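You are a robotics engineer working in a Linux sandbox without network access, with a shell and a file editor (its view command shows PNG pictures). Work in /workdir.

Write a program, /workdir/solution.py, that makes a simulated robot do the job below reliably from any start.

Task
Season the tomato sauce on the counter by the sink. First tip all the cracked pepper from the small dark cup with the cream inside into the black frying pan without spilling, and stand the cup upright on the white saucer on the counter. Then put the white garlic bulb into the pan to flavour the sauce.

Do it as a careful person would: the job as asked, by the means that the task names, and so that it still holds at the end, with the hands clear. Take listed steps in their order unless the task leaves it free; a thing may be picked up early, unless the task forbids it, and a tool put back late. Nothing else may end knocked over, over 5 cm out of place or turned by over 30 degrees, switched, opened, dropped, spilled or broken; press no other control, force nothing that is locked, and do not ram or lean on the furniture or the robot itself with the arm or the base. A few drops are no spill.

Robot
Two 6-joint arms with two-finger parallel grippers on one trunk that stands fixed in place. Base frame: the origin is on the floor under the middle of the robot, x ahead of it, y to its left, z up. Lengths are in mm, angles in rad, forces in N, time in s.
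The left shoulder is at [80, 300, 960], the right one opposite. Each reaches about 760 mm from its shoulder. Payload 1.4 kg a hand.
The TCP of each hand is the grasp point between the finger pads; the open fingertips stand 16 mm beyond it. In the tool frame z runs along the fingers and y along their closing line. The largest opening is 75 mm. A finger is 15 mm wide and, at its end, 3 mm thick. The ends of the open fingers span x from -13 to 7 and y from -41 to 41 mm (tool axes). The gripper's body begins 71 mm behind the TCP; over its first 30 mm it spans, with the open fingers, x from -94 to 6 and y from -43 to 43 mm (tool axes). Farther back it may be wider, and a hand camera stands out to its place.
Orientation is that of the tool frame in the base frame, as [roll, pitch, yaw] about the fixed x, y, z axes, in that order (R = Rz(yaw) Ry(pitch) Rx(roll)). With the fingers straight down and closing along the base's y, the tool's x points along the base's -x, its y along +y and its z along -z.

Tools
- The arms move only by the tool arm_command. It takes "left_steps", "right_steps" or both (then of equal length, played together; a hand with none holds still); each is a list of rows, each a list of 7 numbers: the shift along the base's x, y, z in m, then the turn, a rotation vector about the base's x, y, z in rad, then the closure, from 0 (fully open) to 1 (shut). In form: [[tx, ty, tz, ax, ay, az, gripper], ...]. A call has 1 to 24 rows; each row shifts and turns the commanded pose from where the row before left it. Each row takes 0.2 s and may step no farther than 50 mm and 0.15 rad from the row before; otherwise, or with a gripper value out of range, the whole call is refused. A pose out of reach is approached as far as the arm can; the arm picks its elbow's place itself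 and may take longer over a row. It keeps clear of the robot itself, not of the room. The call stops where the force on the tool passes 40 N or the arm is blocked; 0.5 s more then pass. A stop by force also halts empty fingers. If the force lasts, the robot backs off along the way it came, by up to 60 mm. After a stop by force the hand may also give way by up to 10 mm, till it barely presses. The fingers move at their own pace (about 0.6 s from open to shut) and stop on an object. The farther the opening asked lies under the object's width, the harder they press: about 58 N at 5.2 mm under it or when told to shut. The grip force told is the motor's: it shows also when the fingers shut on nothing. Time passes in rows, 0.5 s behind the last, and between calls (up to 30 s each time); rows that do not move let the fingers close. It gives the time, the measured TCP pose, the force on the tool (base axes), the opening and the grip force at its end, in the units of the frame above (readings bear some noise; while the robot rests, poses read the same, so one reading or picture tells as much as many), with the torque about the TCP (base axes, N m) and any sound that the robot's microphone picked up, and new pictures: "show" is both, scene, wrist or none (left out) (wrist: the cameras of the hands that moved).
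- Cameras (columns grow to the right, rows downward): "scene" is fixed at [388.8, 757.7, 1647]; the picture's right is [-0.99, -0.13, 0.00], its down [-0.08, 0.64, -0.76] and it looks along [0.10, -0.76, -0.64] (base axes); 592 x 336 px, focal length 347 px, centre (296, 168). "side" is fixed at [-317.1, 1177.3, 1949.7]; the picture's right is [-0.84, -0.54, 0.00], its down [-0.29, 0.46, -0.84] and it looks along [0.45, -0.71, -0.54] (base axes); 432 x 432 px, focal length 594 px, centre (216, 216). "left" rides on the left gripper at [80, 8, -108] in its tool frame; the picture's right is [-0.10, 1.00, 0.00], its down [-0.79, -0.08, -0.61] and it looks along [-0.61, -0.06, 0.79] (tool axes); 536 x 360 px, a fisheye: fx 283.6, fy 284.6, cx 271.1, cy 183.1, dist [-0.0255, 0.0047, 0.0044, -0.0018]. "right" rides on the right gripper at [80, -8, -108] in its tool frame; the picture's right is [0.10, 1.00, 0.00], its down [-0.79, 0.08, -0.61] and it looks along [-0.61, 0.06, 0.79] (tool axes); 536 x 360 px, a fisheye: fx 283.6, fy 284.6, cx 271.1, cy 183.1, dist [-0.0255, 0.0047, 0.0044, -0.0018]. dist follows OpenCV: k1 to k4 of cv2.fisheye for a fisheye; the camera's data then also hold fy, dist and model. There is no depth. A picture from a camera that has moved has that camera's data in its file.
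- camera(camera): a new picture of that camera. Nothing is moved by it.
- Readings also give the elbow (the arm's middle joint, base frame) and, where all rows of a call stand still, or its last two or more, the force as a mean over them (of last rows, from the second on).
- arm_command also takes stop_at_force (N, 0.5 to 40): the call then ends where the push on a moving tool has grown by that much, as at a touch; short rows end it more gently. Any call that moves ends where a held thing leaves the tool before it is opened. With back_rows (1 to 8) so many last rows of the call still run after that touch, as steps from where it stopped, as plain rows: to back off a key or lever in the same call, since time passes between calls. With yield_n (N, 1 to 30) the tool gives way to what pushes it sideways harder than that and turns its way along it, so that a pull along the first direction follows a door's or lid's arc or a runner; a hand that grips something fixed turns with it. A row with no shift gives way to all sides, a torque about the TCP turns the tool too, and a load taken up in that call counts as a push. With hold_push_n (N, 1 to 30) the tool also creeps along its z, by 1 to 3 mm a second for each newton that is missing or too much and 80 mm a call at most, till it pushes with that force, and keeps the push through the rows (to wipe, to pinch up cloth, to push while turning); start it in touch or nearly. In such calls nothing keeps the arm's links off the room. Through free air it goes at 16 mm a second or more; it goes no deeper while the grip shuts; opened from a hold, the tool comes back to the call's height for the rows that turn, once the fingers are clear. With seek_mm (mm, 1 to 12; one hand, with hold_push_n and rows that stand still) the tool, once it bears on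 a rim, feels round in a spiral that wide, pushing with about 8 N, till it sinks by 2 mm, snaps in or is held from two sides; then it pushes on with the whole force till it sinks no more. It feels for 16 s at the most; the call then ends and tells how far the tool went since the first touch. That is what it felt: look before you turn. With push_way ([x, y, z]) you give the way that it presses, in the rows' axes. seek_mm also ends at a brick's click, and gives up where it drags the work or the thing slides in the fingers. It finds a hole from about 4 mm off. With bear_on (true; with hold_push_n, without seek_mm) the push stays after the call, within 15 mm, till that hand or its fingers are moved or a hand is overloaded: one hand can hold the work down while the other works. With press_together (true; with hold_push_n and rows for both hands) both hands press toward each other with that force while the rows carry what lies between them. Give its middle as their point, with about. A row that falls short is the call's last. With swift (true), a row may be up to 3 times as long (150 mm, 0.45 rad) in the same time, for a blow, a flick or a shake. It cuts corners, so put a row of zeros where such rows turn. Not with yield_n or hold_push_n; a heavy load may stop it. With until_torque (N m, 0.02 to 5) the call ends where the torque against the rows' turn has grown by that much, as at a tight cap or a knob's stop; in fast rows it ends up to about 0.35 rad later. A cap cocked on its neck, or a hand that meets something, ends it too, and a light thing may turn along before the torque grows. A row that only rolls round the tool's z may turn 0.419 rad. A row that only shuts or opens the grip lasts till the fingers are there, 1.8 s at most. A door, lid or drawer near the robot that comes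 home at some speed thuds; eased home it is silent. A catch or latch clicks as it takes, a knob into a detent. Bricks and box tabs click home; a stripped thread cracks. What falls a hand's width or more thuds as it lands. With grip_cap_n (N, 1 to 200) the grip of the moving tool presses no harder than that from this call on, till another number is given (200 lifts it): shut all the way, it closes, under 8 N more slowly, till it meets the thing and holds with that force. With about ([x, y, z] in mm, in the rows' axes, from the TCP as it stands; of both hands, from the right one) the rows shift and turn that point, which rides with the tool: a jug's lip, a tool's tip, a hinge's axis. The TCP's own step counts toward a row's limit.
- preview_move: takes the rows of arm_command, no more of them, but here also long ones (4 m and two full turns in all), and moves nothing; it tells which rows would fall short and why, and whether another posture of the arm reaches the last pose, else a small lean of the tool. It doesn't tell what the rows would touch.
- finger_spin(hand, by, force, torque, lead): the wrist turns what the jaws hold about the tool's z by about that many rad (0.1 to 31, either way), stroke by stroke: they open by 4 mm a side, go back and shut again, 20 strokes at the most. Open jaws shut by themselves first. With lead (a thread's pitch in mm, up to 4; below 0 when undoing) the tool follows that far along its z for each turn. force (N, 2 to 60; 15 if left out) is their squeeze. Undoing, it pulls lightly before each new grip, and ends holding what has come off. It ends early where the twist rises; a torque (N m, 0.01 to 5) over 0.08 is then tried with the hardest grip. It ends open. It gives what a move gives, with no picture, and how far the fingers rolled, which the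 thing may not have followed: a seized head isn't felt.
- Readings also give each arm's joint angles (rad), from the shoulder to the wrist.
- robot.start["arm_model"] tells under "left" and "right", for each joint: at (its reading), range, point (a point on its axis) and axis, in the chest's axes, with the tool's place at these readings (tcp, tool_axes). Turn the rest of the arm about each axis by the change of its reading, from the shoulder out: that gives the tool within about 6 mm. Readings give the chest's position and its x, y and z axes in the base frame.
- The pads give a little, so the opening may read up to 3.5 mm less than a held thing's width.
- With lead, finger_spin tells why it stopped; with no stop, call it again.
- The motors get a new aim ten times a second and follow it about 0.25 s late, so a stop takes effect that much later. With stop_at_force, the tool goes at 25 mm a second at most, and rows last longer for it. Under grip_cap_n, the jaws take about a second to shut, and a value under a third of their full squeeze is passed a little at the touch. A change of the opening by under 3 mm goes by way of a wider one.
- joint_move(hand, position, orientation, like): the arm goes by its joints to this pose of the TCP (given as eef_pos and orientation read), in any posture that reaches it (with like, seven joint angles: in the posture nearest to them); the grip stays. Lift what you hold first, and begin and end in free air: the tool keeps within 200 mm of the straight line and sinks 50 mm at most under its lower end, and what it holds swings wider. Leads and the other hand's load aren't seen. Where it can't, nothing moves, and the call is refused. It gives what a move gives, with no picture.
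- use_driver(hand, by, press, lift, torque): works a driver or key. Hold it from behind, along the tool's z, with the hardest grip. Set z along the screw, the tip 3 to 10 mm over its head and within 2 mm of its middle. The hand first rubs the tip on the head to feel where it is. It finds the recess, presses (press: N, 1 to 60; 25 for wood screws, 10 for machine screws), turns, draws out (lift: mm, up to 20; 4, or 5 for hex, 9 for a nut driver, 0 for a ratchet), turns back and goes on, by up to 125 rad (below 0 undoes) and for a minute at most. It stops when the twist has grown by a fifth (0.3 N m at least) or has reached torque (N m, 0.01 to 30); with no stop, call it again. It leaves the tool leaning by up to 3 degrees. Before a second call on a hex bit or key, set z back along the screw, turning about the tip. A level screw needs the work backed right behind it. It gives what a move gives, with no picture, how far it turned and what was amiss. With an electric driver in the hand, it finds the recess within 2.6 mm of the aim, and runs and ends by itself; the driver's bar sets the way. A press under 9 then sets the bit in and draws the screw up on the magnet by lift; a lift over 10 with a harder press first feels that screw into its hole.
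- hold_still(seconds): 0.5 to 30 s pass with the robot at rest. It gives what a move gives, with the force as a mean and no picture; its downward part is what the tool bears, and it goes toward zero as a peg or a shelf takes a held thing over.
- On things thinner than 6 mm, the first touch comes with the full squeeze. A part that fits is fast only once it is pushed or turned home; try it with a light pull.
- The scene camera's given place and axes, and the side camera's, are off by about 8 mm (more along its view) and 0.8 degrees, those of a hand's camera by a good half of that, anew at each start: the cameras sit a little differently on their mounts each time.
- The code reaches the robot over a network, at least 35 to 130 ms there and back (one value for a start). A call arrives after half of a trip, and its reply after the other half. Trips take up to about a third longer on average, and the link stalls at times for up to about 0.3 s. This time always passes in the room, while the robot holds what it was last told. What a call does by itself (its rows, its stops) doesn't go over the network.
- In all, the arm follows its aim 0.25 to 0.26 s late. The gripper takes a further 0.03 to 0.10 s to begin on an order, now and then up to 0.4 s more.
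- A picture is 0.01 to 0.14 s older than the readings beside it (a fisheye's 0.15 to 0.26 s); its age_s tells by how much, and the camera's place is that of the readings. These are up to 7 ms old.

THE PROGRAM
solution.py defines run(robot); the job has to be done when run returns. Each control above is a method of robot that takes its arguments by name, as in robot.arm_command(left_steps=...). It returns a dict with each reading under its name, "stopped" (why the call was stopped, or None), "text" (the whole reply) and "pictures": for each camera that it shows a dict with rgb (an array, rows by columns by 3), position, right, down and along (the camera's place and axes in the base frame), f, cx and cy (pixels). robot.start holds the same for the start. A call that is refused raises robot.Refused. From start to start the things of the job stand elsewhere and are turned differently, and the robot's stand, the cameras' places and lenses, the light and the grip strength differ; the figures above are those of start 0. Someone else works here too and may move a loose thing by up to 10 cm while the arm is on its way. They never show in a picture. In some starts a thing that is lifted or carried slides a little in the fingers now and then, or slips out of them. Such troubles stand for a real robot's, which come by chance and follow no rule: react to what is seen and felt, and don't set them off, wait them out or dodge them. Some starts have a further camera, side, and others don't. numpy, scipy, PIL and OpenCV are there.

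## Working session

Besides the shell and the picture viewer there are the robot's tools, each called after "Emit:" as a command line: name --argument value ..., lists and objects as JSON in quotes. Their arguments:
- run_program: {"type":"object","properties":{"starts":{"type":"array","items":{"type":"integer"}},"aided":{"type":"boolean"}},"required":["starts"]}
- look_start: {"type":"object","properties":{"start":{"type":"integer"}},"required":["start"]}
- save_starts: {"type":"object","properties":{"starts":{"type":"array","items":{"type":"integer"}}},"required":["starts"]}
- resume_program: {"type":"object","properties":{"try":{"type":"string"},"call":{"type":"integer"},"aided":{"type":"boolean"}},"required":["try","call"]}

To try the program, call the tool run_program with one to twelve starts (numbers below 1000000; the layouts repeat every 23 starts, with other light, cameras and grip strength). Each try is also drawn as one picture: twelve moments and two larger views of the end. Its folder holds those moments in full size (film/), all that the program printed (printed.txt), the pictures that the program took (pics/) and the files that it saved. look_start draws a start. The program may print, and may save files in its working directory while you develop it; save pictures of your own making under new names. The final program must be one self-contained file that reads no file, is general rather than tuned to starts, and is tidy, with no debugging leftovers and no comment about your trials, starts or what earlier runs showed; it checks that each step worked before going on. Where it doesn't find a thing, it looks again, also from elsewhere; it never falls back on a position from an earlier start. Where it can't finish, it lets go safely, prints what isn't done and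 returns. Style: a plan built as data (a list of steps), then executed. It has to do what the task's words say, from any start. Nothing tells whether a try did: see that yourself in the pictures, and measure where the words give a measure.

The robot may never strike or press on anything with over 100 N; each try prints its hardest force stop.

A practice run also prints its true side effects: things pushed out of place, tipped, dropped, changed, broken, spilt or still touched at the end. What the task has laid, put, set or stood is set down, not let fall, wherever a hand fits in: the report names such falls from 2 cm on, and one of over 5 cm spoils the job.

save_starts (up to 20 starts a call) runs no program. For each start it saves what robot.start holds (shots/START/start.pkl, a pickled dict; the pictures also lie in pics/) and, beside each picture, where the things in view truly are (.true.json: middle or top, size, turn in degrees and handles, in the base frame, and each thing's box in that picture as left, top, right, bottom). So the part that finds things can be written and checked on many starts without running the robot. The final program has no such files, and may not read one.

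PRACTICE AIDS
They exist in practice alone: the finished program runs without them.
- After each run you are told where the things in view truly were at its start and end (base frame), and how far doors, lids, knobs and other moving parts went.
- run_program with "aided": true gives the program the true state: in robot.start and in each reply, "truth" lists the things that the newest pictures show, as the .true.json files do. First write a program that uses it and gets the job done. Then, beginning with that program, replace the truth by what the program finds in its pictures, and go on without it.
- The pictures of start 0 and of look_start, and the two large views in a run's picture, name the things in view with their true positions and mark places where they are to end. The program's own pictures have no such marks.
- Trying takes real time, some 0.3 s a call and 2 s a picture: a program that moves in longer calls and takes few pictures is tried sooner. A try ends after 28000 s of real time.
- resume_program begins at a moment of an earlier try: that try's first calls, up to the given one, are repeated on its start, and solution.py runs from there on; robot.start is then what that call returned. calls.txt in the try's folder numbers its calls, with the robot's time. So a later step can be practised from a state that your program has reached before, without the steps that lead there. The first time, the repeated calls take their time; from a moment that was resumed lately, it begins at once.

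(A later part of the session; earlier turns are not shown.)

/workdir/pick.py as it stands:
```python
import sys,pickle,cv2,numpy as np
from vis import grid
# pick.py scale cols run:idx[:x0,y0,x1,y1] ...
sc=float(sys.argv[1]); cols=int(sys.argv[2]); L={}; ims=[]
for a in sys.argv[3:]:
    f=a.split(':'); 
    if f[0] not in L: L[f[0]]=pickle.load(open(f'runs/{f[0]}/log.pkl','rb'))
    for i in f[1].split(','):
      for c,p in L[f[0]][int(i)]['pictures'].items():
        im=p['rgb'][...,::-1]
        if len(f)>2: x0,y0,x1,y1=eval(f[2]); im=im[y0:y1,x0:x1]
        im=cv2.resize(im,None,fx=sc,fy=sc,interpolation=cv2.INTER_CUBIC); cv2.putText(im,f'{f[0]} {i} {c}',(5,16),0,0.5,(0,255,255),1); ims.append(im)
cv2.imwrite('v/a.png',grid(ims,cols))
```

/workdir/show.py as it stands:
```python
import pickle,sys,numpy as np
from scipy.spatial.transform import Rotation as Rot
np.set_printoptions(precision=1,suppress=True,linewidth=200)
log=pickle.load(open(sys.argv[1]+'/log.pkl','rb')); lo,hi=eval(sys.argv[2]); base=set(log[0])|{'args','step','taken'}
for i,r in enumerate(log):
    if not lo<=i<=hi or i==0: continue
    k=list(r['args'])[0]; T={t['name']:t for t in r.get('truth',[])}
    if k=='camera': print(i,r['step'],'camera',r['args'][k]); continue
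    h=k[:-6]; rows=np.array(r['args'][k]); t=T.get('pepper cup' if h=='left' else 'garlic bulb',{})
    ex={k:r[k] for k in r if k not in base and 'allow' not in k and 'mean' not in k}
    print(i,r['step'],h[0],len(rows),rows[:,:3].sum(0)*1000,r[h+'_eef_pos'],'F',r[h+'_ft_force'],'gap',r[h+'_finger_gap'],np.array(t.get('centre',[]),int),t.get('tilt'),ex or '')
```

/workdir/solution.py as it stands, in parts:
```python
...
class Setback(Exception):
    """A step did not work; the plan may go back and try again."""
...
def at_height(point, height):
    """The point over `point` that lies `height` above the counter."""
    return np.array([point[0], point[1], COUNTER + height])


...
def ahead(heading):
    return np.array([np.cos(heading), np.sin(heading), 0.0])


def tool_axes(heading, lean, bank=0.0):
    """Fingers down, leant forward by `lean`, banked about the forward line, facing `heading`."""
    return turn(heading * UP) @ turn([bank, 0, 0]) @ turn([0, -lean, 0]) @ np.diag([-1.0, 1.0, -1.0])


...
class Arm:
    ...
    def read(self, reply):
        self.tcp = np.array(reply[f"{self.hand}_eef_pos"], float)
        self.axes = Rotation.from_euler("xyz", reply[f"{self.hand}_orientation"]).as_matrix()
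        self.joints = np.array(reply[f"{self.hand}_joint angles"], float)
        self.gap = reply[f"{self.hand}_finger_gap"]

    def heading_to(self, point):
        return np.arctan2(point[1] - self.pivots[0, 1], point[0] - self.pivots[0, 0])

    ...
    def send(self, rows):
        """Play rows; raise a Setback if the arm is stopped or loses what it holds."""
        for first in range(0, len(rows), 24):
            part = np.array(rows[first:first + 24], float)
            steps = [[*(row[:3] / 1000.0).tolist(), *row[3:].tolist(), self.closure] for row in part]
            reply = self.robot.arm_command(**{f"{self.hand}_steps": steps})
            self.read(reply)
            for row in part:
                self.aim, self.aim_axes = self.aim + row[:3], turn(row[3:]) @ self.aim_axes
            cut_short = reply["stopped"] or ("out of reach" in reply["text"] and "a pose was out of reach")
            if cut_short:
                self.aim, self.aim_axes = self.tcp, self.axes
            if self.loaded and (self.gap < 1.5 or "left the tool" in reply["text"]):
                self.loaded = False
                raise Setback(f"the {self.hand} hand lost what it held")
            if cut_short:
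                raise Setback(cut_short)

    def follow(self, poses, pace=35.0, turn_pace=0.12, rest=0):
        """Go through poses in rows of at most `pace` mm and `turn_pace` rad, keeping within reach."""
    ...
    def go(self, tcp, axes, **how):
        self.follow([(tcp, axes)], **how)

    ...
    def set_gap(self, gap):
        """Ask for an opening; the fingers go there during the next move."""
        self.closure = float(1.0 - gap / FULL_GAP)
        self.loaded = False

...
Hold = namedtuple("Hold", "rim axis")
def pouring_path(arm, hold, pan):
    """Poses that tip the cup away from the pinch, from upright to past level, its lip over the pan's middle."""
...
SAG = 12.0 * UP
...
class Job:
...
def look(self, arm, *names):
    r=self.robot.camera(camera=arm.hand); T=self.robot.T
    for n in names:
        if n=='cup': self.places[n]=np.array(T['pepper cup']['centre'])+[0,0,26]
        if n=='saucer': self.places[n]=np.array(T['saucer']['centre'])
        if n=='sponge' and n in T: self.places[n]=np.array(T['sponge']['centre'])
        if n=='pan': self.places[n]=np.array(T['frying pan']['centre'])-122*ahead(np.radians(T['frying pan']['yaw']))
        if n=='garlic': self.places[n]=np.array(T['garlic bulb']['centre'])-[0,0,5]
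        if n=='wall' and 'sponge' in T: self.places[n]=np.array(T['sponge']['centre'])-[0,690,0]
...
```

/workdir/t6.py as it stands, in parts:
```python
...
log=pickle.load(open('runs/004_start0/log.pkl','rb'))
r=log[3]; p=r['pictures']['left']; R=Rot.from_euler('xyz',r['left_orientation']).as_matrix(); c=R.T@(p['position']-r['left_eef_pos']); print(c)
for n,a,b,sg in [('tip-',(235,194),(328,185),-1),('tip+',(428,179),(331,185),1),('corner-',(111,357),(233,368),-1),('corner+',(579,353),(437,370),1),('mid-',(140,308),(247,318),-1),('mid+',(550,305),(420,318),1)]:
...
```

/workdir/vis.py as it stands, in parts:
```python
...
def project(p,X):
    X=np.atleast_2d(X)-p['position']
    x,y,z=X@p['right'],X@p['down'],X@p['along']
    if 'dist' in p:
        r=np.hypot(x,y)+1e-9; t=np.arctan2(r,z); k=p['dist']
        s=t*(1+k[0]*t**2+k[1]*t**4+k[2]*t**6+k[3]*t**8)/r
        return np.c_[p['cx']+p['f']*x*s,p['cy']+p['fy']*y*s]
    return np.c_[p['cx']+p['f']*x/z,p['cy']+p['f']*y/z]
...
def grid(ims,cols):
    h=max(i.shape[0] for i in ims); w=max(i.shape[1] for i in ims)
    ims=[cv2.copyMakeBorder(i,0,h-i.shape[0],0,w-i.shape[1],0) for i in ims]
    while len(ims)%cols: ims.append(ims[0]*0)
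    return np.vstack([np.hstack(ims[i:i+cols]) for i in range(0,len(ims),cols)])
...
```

View /workdir/v/a.png

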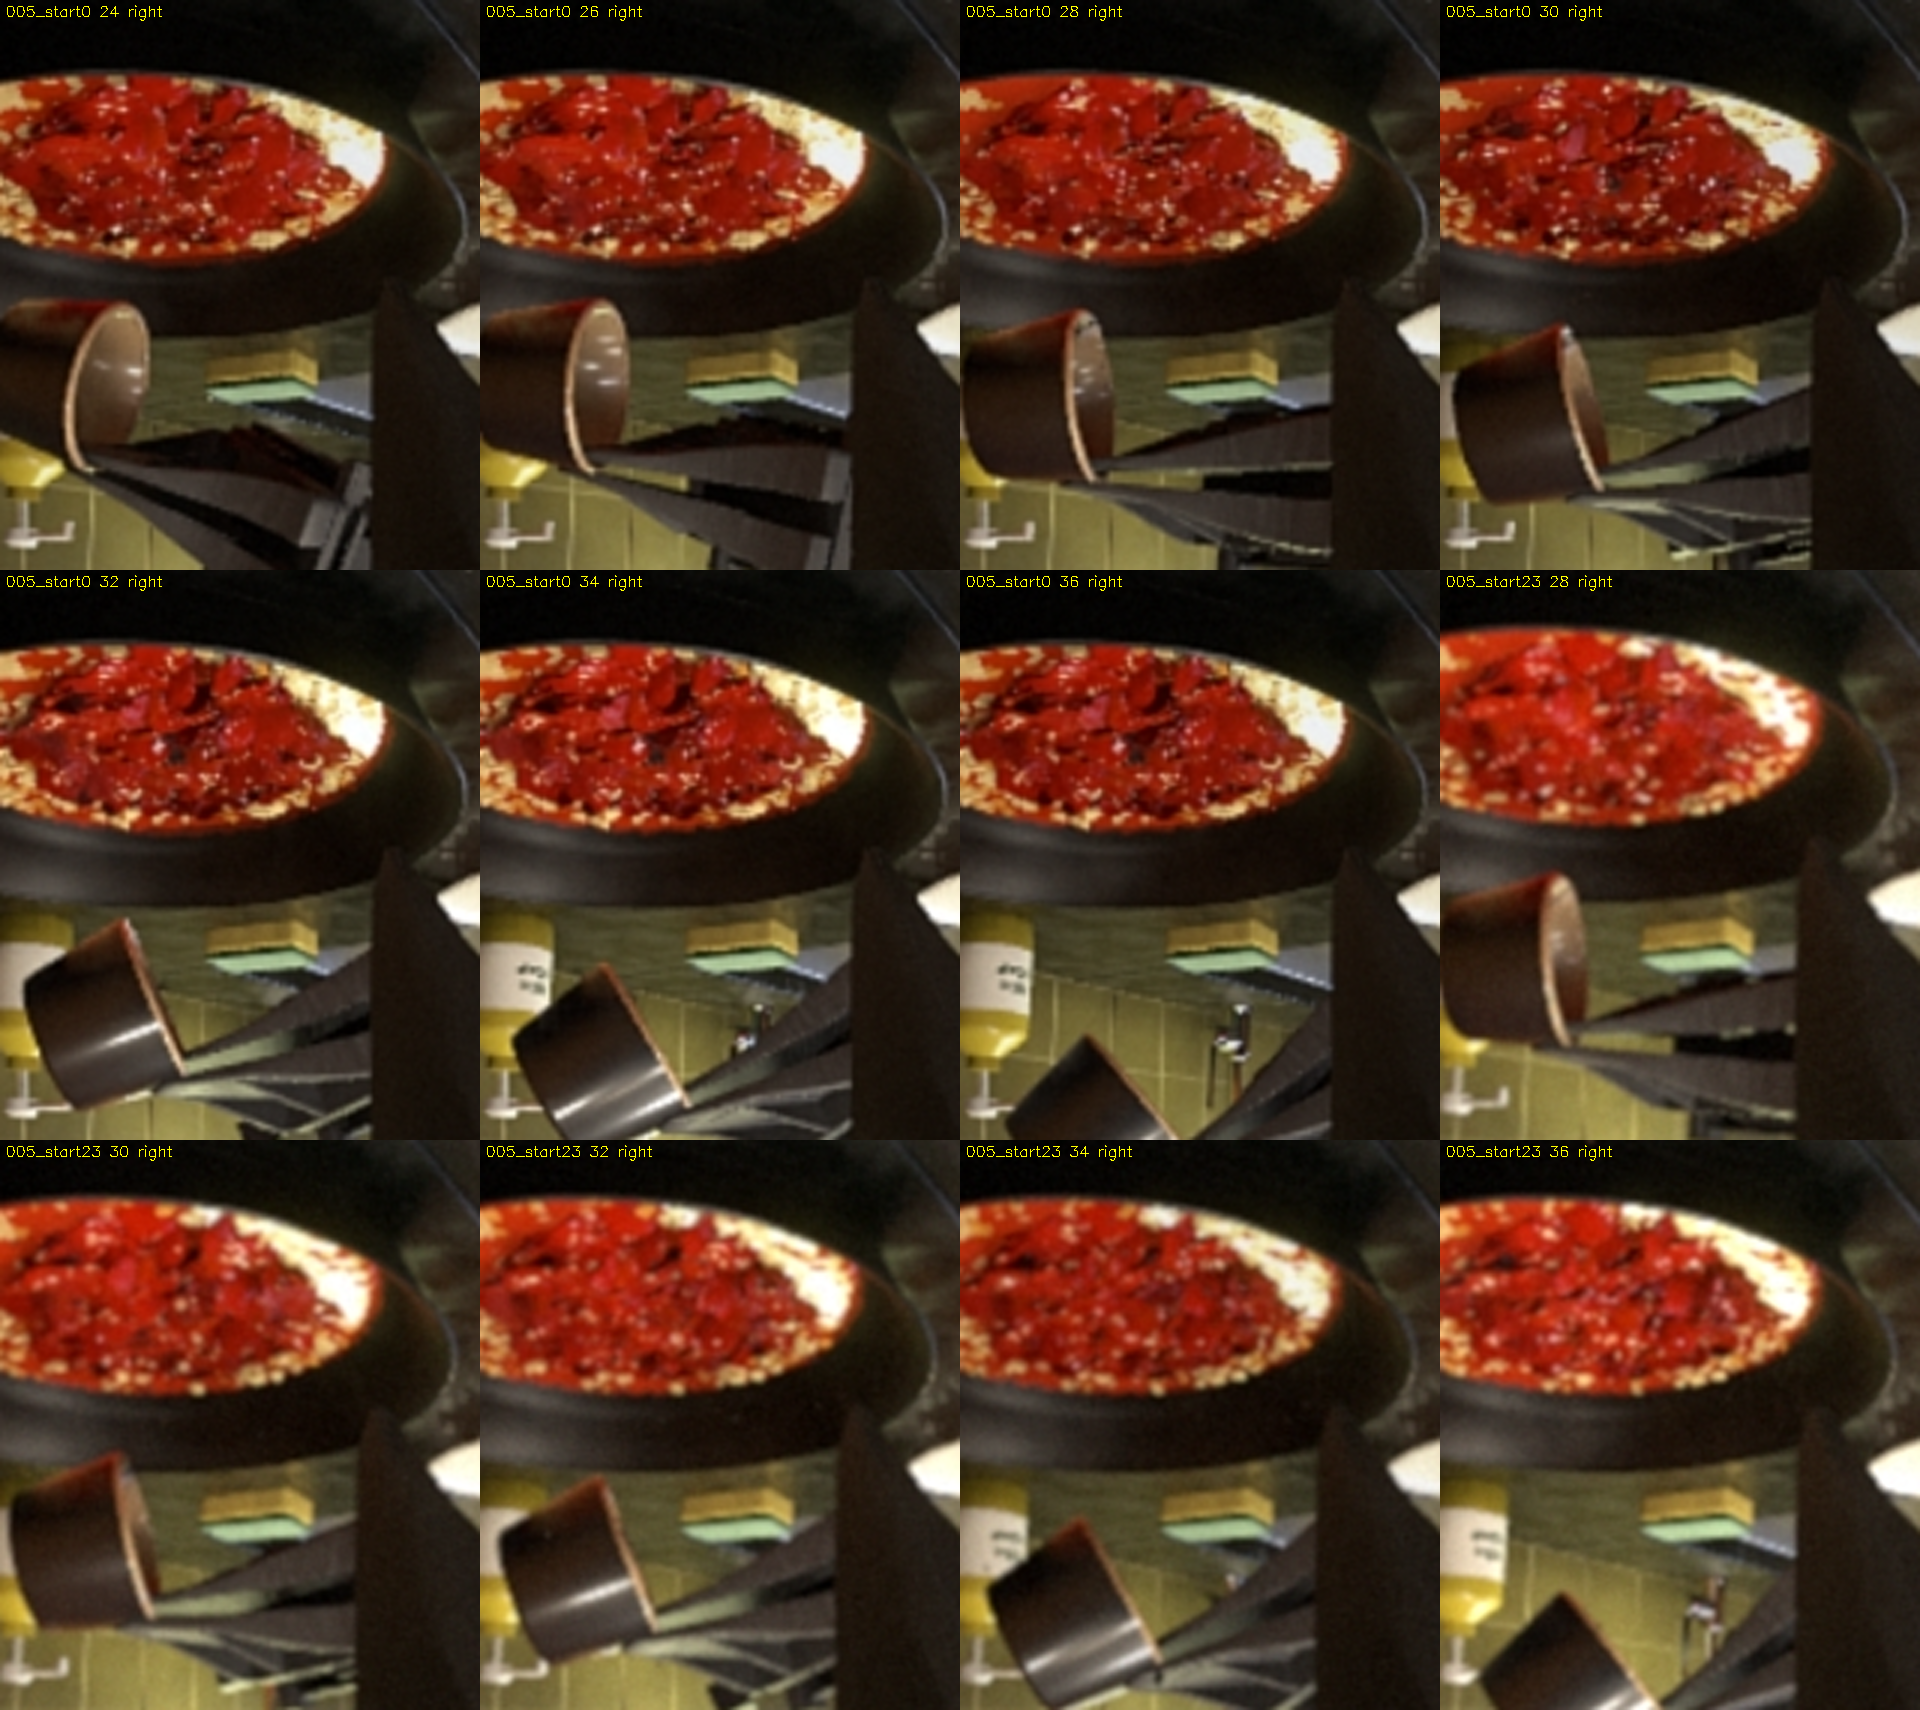

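```bash
cd /workdir && python - <<'E'
import pickle,cv2,numpy as np
from vis import grid
ims=[]
for r,idx in [('006_start1',[23,46,55,73]),('006_start10',[21,52])]:
    log=pickle.load(open(f'runs/{r}/log.pkl','rb'))
    for i in idx:
        p=list(log[i]['pictures'].values())[0]
        im=cv2.resize(p['rgb'][...,::-1],None,fx=1.85,fy=1.85,interpolation=cv2.INTER_CUBIC)
        im=(255*(im/255.)**0.6).astype(np.uint8); cv2.putText(im,f'{r} {i}',(5,16),0,0.5,(0,255,255),1); ims.append(im)
cv2.imwrite('v/a.png',grid(ims,2))
E
```

```text
(no output)
```

View /workdir/v/a.png

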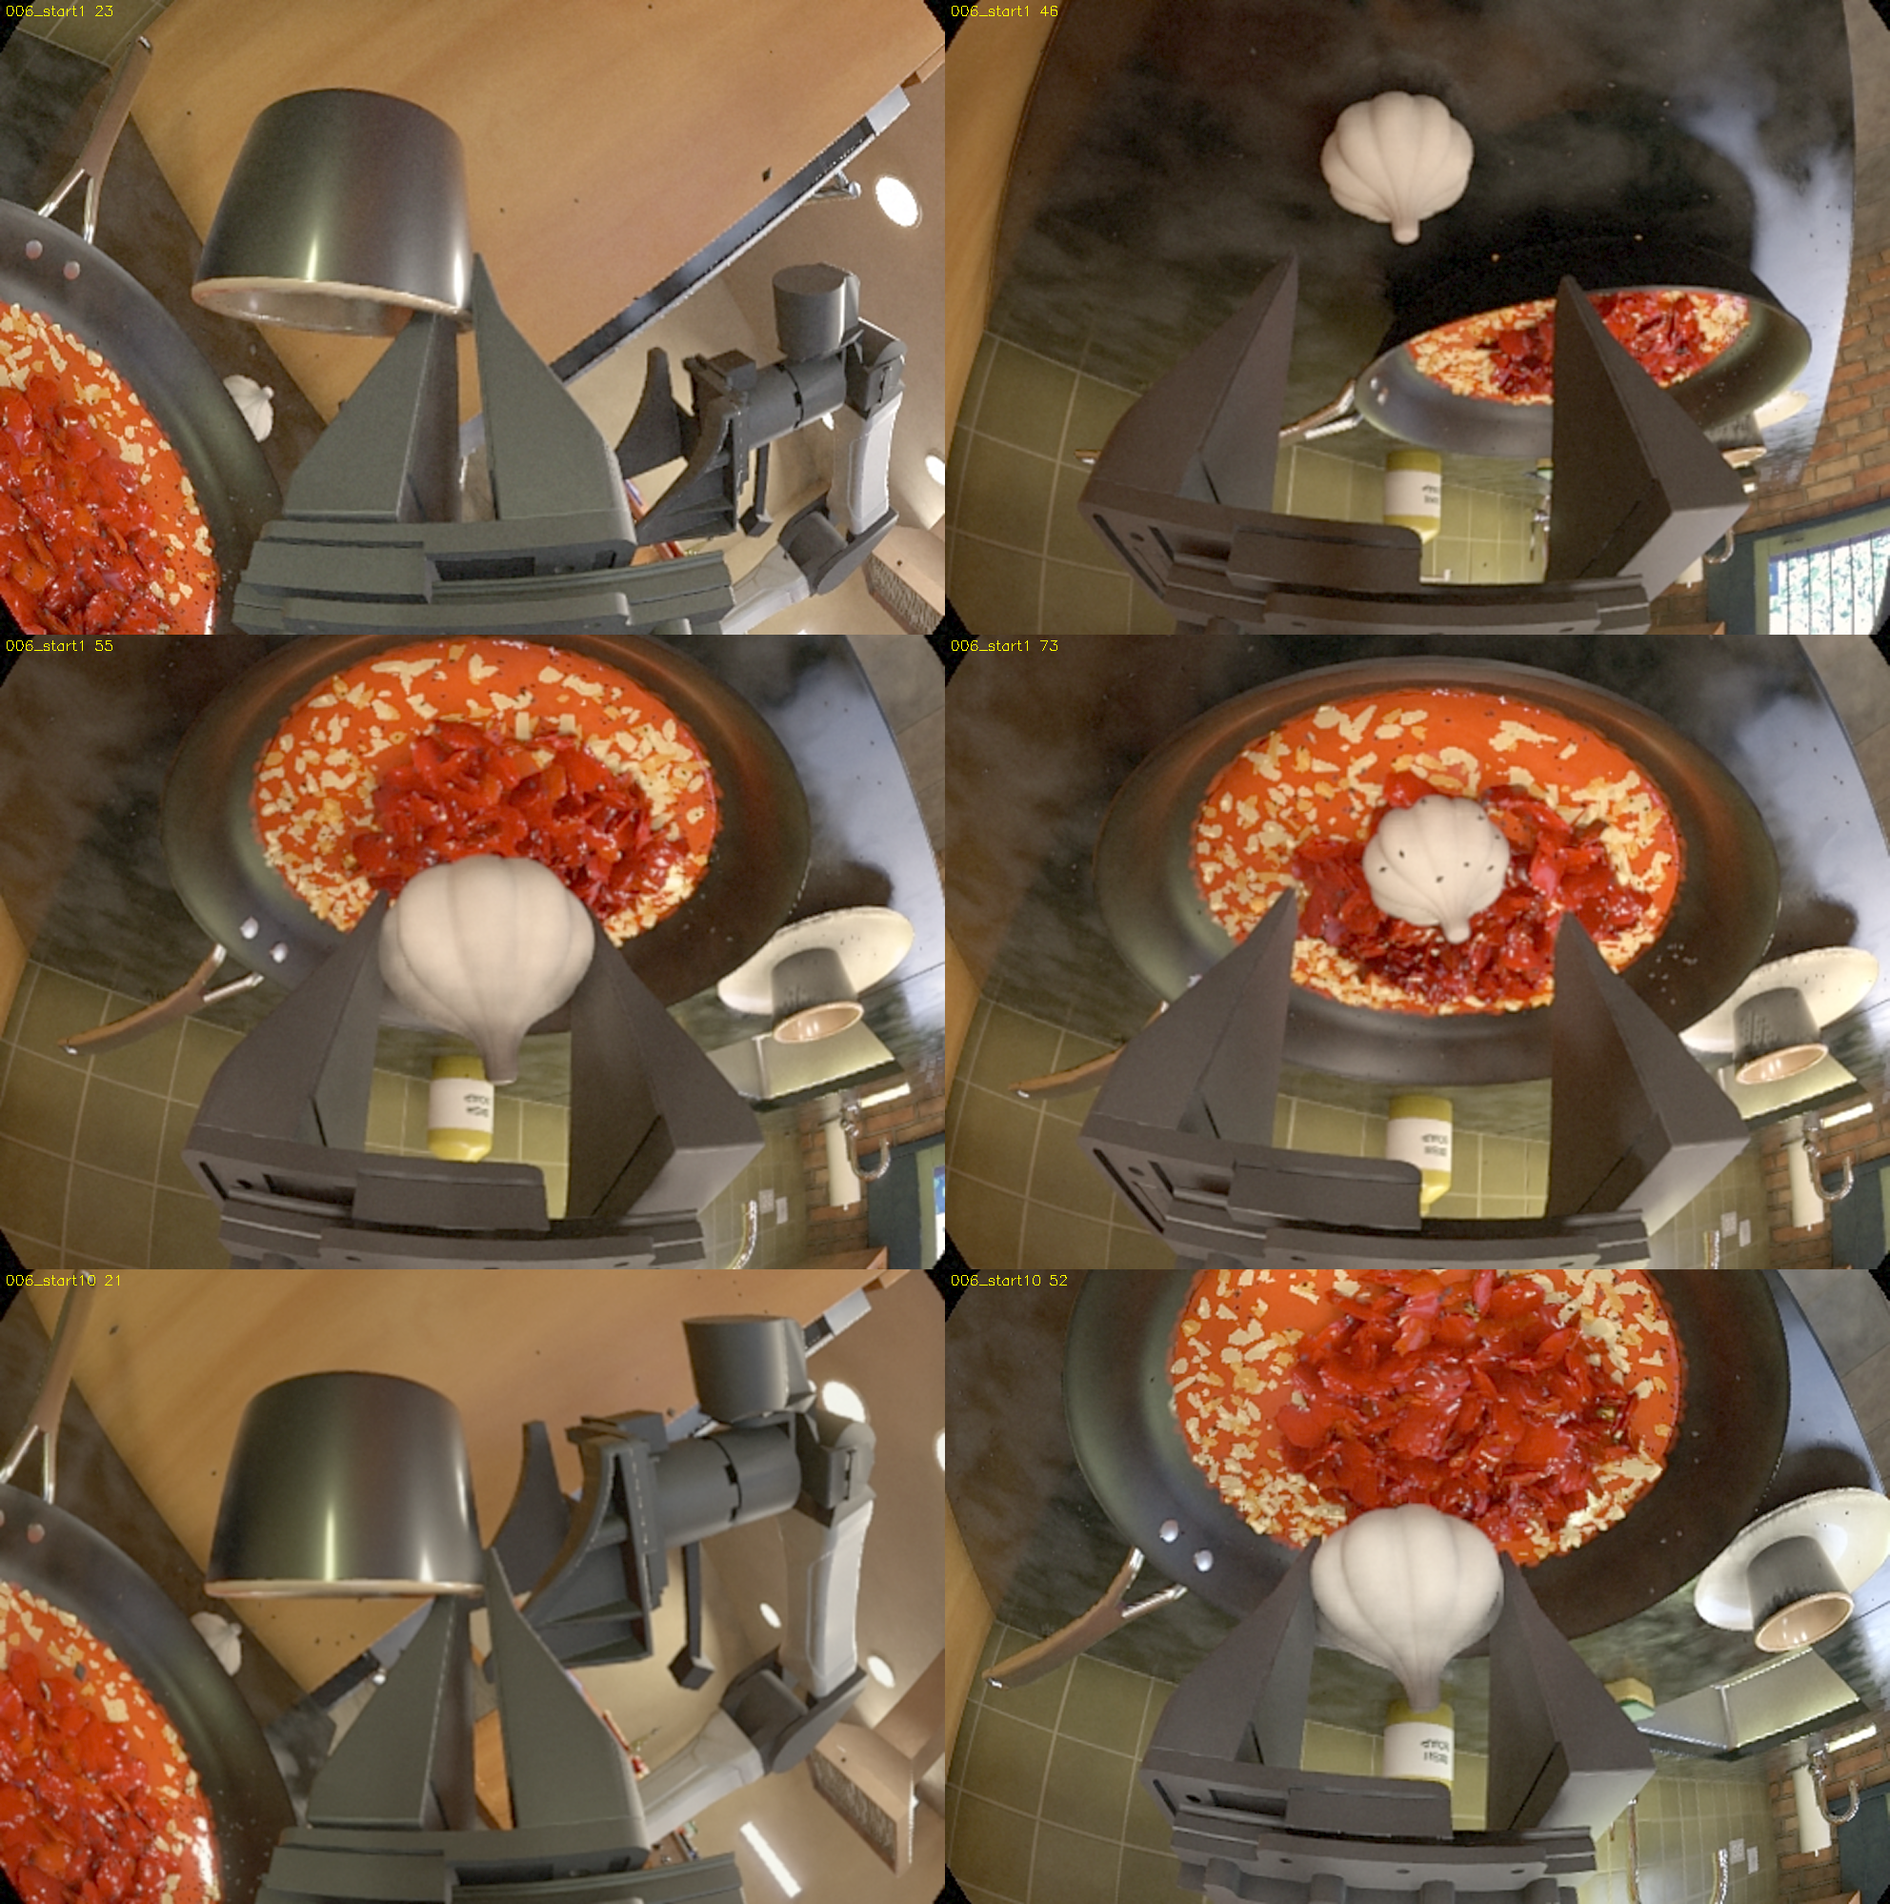

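```bash
cd /workdir && cat > top.py <<'E'
import pickle,cv2,numpy as np,sys
from vis import grid,project
def topview(p,c,half=160,res=1.2,z=888):
    g=np.arange(-half,half,res); X,Y=np.meshgrid(-g,-g,indexing='ij')
    P=np.c_[X.ravel()+c[0],Y.ravel()+c[1],np.full(X.size,z)]
    uv=project(p,P).reshape(len(g),len(g),2).astype(np.float32)
    return cv2.remap(p['rgb'][...,::-1],uv[...,0],uv[...,1],cv2.INTER_CUBIC)
if __name__=='__main__':
  ims=[]
  for a in sys.argv[3:]:
    r,idx=a.split(':'); log=pickle.load(open(f'runs/{r}/log.pkl','rb')); T={}
    for i,l in enumerate(log):
        T.update({t['name']:t for t in l.get('truth',[])})
        if str(i) in idx.split(','):
            p=list(l['pictures'].values())[0]; c=np.array(T['frying pan']['centre'])+[-100,70,0]
            im=topview(p,c,res=float(sys.argv[1])); im=(255*(im/255.)**0.7).astype(np.uint8); cv2.putText(im,f'{r} {i}',(5,16),0,0.5,(0,255,255),1); ims.append(im)
  cv2.imwrite('v/a.png',grid(ims,int(sys.argv[2])))
E
python top.py 1.35 8 006_start1:6,17,20,42,44,55,69,71 006_start2:6,17,20,43,45,56,70,72 006_start4:6,19,22,44,46,59,73,75 006_start10:4,15,18,40,42,52,66,68; cp v/a.png v/b.png; python pick.py 3 3 004_start0:3,4,5:180,0,380,200
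```

```text
(no output)
```

View /workdir/v/b.png

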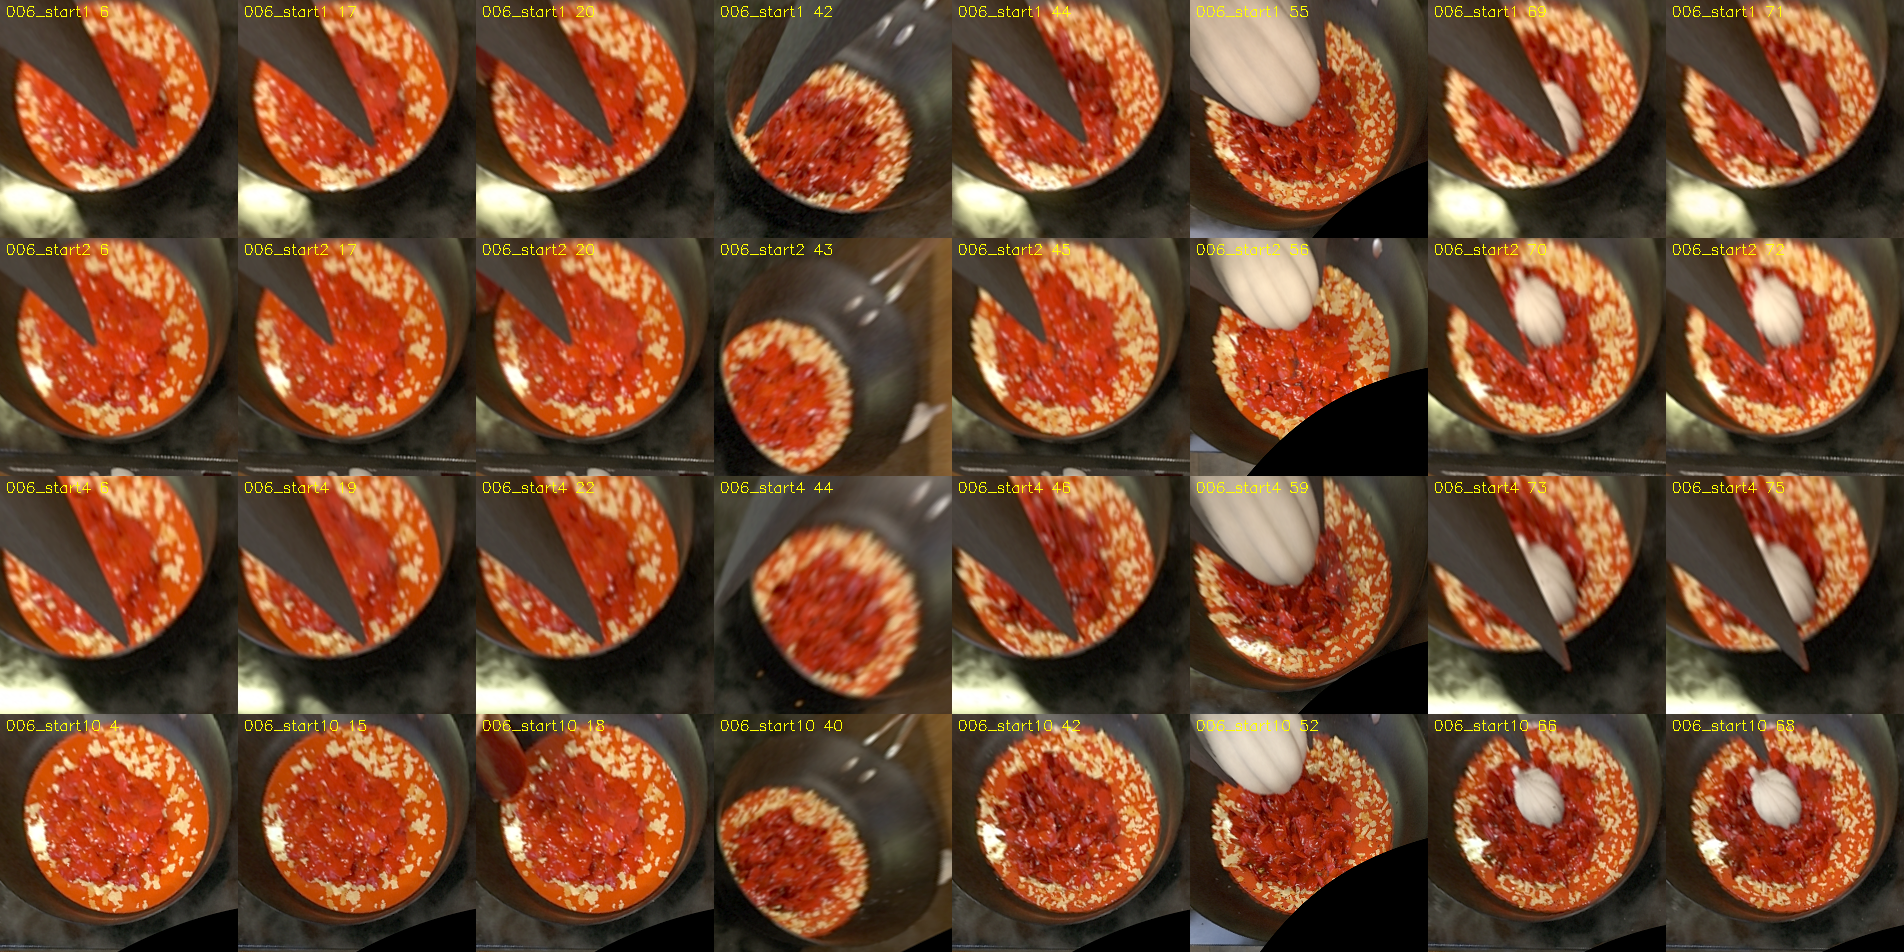

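View /workdir/v/a.png

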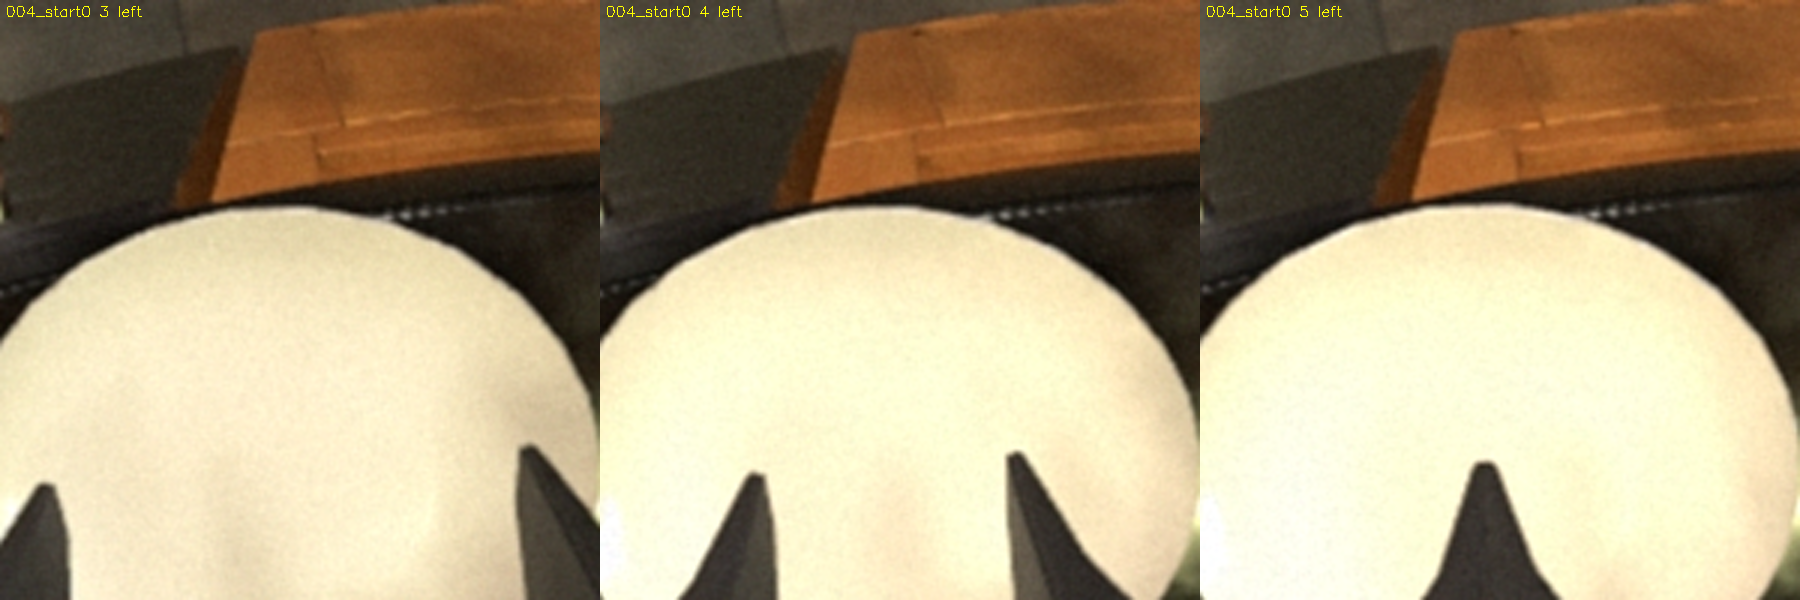

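```bash
cd /workdir && cp solution.py src/stage1_solution.py && cat > mkexp.py <<'E'
# mkexp.py run call bodyfile k=v ... : builds a solution.py that goes on from a logged call
import sys,pickle,base64,numpy as np
from scipy.spatial.transform import Rotation as Rot
run,call,body=sys.argv[1],int(sys.argv[2]),sys.argv[3]
log=pickle.load(open(f'runs/{run}/log.pkl','rb'))
st={k:v for k,v in log[0].items() if k not in('pictures','text')}
aim={h:[np.array(st[h+'_eef_pos'],float),Rot.from_euler('xyz',st[h+'_orientation']).as_matrix(),0.0] for h in('left','right')}
T={}
for l in log[:call+1]:
    T.update({t['name']:t for t in l.get('truth',[])})
    for h in aim:
        for r in l.get('args',{}).get(h+'_steps',[]):
            aim[h][0]=aim[h][0]+1000*np.array(r[:3]); aim[h][1]=Rot.from_rotvec(r[3:6]).as_matrix()@aim[h][1]; aim[h][2]=r[6]
    if l.get('args',{}).get('left_steps',[[0]*7])[0][6]==1 and 'hold' not in st:
        R=Rot.from_euler('xyz',l['left_orientation']).as_matrix(); st['hold']=((R.T@(np.array(T['pepper cup']['centre'])+[0,0,25]-l['left_eef_pos'])).tolist(),R[2].tolist())
st['T']=T; st['aim']={h:[a[0].tolist(),a[1].tolist(),a[2]] for h,a in aim.items()}
src=''.join(open(f'src/{f}.py').read() for f in('a_head','b_arm','d_clear','e_job'))
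src=src.replace('''            if cut_short:
                raise Setback(cut_short)''','''            if cut_short: print("CUT",cut_short)''')
src+=f'''
ST={st!r}
class W:
    def __init__(s,r): s.r=r; s.start=dict(ST,**{{k:v for k,v in r.start.items() if k!='arm_model'}}); s.log=[]
    def arm_command(s,**k): r=s.r.arm_command(**k); s.log.append(dict(r,args=k,step='x')); return r
    def camera(s,**k): r=s.r.camera(**k); s.log.append(dict(r,args=k,step='x')); return r
def run(robot):
    import pickle
    w=W(robot); w.log.append(dict(w.start,truth=list(ST['T'].values()))); job=Job(w); T=ST['T']
    for a in(job.left,job.right): a.aim,a.aim_axes,a.closure=np.array(ST['aim'][a.hand][0]),np.array(ST['aim'][a.hand][1]),ST['aim'][a.hand][2]
    job.hold=Hold(*map(np.array,ST['hold']))
    pan=np.array(T['frying pan']['centre'])-122*ahead(np.radians(T['frying pan']['yaw']))
    try: body(w,job,pan,T)
    finally: pickle.dump(w.log,open('log.pkl','wb'))
'''+'\n'.join(sys.argv[4:])+'\n'+open(body).read()
open('solution.py','w').write(src)
E
cat > x_pour.py <<'E'
def body(w,job,pan,T):
    L,R=job.left,job.right
    path=[(t+SAG,a) for t,a in pouring_path(L,job.hold,pan+[DX,DY,0])]
    L.follow(path[:9],pace=25.0,turn_pace=0.12)
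    L.follow(path[9:13],pace=20.0,turn_pace=RATE)
    w.camera(camera='left')
    L.follow(path[13:],rest=3)
    w.camera(camera='left')
    L.follow(path[-2::-1]+[(path[0][0]+[0,260,60],path[0][1])],turn_pace=0.14,pace=45)
    R.set_gap(0); h=R.heading_to(pan)
    R.go(at_height(pan,140)+0*ahead(h),tool_axes(h,0.45),pace=45,rest=2)
    w.camera(camera='right')
E
python mkexp.py 006_start1 18 x_pour.py DX=-20 DY=-92 RATE=0.06; python -c "import solution"
```

```text
(no output)
```

Emit:
resume_program --try "006_start1" --call 18 --aided true

```text
start 1: the program ran to its end; ended at 43 s after 9 calls; force stops 0; side effects: pepper cup is still touched; picture: runs/007_start1/film.png
truly, at the start (base frame, mm): pepper cup middle [660.0, 208.0, 895.0], turned -90.0 degrees; frying pan middle [690.0, -82.0, 928.0], turned -35.0 degrees; saucer middle [510.0, 258.0, 882.0], turned -90.0 degrees; garlic bulb middle [570.0, -222.0, 896.0], turned -90.0 degrees; dishwasher start button middle [412.0, -280.0, 751.0], slid to -0.0 (shut 0.0, open 2.0); dishwasher power button middle [412.0, 60.0, 751.0], slid to -0.0 (shut 0.0, open 2.0); lower oven mode dial middle [384.0, -579.0, 989.0], turned to 0.0 degrees (shut 0.0, open 270.0); dishwasher program dial middle [403.0, 0.0, 757.0], turned to 0.0 degrees (shut 0.0, open 240.0); sponge middle [750.0, 330.0, 886.0]
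truly, at the end (base frame, mm): pepper cup middle [529.0, 239.0, 1048.0], turned -118.0 degrees; frying pan middle [690.0, -82.0, 928.0], turned -35.0 degrees; saucer middle [510.0, 258.0, 882.0], turned -90.0 degrees; garlic bulb middle [570.0, -222.0, 896.0], turned -90.0 degrees; sponge middle [750.0, 330.0, 886.0]; dish soap pump middle [940.0, 218.0, 1045.0], slid to -0.0 (shut 0.0, open 13.0); dish soap bottle middle [950.0, 218.0, 941.0], turned -90.0 degrees
truly, parts that move: dishwasher start button slides from 0 (shut) to 2 (open) mm: -0 at the start, -0 to -0 on the way, -0 at the end; dishwasher power button slides from 0 (shut) to 2 (open) mm: -0 at the start, -0 to -0 on the way, -0 at the end; lower oven mode dial turns from 0 (shut) to 270 (open) degrees: 0 at the start, 0 to 0 on the way, 0 at the end; dishwasher program dial turns from 0 (shut) to 240 (open) degrees: 0 at the start, 0 to 0 on the way, 0 at the end; dish soap pump slides from 0 (shut) to 13 (open) mm: -0 at the start, -0 to -0 on the way, -0 at the end
```

```bash
cd /workdir; ls runs
```

```text
003_start0
004_start0
005_start0
005_start23
005_start46
006_start1
006_start10
006_start2
006_start4
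007_start1
```

```bash
cd /workdir && cat runs/007_start1/calls.txt | tail -12; python show.py runs/007_start1 1,20 | cut -c1-200; python vis.py runs/007_start1 left,right 1.8 2 1,45 x; ls -la --time-style=full-iso runs/007_start1 runs/007_start1/pics | head -30
```

```text
16 17.9 s camera
17 18.0 s camera
18 20.8 s arm_command
19 25.4 s arm_command
20 29.0 s arm_command
21 29.1 s camera
22 30.9 s arm_command
23 31.0 s camera
24 36.6 s arm_command
25 38.8 s arm_command
26 42.4 s arm_command
27 42.5 s camera
1 x l 19 [  24.9 -177.7   26.2] [594.3, -102.8, 1013.0] F [6.0, -3.1, -0.5] gap 5.8 [ 593 -121  994] 81 
2 x l 15 [-46.6   5.9  23.5] [550.7, -99.8, 1049.6] F [3.2, -1.7, -1.0] gap 5.8 [ 562 -117 1048] 119 
3 x camera left
4 x l 5 [-9.2  3.9 27.2] [541.8, -96.5, 1079.2] F [1.6, -1.0, 0.3] gap 5.8 [ 554 -112 1083] 128 
5 x camera left
6 x l 24 [ 28.6  83.2 -69.1] [562.6, -13.9, 1003.3] F [10.4, -8.0, 2.4] gap 5.8 [540 -43 980] 21 
7 x l 8 [-16.1 272.7  50.7] [547.8, 261.1, 1069.8] F [-13.0, -1.0, -8.4] gap 5.8 [ 528  239 1048] 14 
8 x r 15 [248.5 207.1 -81. ] [586.6, -15.1, 1005.5] F [5.0, 2.4, 2.1] gap 0.0 [ 570 -222  896] 0 
9 x camera right
runs/007_start1:
total 3120
drwxr-xr-x  4 agent agent    4096 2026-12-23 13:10:18.977215102 +0000 .
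drwxr-xr-x 12 agent agent    4096 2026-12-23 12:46:45.769163450 +0000 ..
-rw-r--r--  1 agent agent     526 1970-01-01 00:00:00.000000000 +0000 calls.txt
drwxr-xr-x  2 agent agent    4096 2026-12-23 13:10:18.973215102 +0000 film
-rw-r--r--  1 agent agent 1364185 1970-01-01 00:00:00.000000000 +0000 film.png
-rw-r--r--  1 agent agent 1776116 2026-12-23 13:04:16.654787098 +0000 log.pkl
drwxr-xr-x  2 agent agent    4096 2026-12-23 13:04:16.645495329 +0000 pics
-rw-r--r--  1 agent agent       0 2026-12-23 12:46:46.079800367 +0000 printed.txt
-rw-r--r--  1 agent agent   28493 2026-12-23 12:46:45.777872425 +0000 solution.py

runs/007_start1/pics:
total 868
drwxr-xr-x 2 agent agent   4096 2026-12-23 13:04:16.645495329 +0000 .
drwxr-xr-x 4 agent agent   4096 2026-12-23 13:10:18.977215102 +0000 ..
-rw-r--r-- 1 agent agent    275 1970-01-01 00:00:00.000000000 +0000 026_left.json
-rw-r--r-- 1 agent agent 293331 1970-01-01 00:00:00.000000000 +0000 026_left.png
-rw-r--r-- 1 agent agent    274 1970-01-01 00:00:00.000000000 +0000 029_left.json
-rw-r--r-- 1 agent agent 292642 1970-01-01 00:00:00.000000000 +0000 029_left.png
-rw-r--r-- 1 agent agent    273 1970-01-01 00:00:00.000000000 +0000 035_right.json
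-rw-r--r-- 1 agent agent 275311 1970-01-01 00:00:00.000000000 +0000 035_right.png
```

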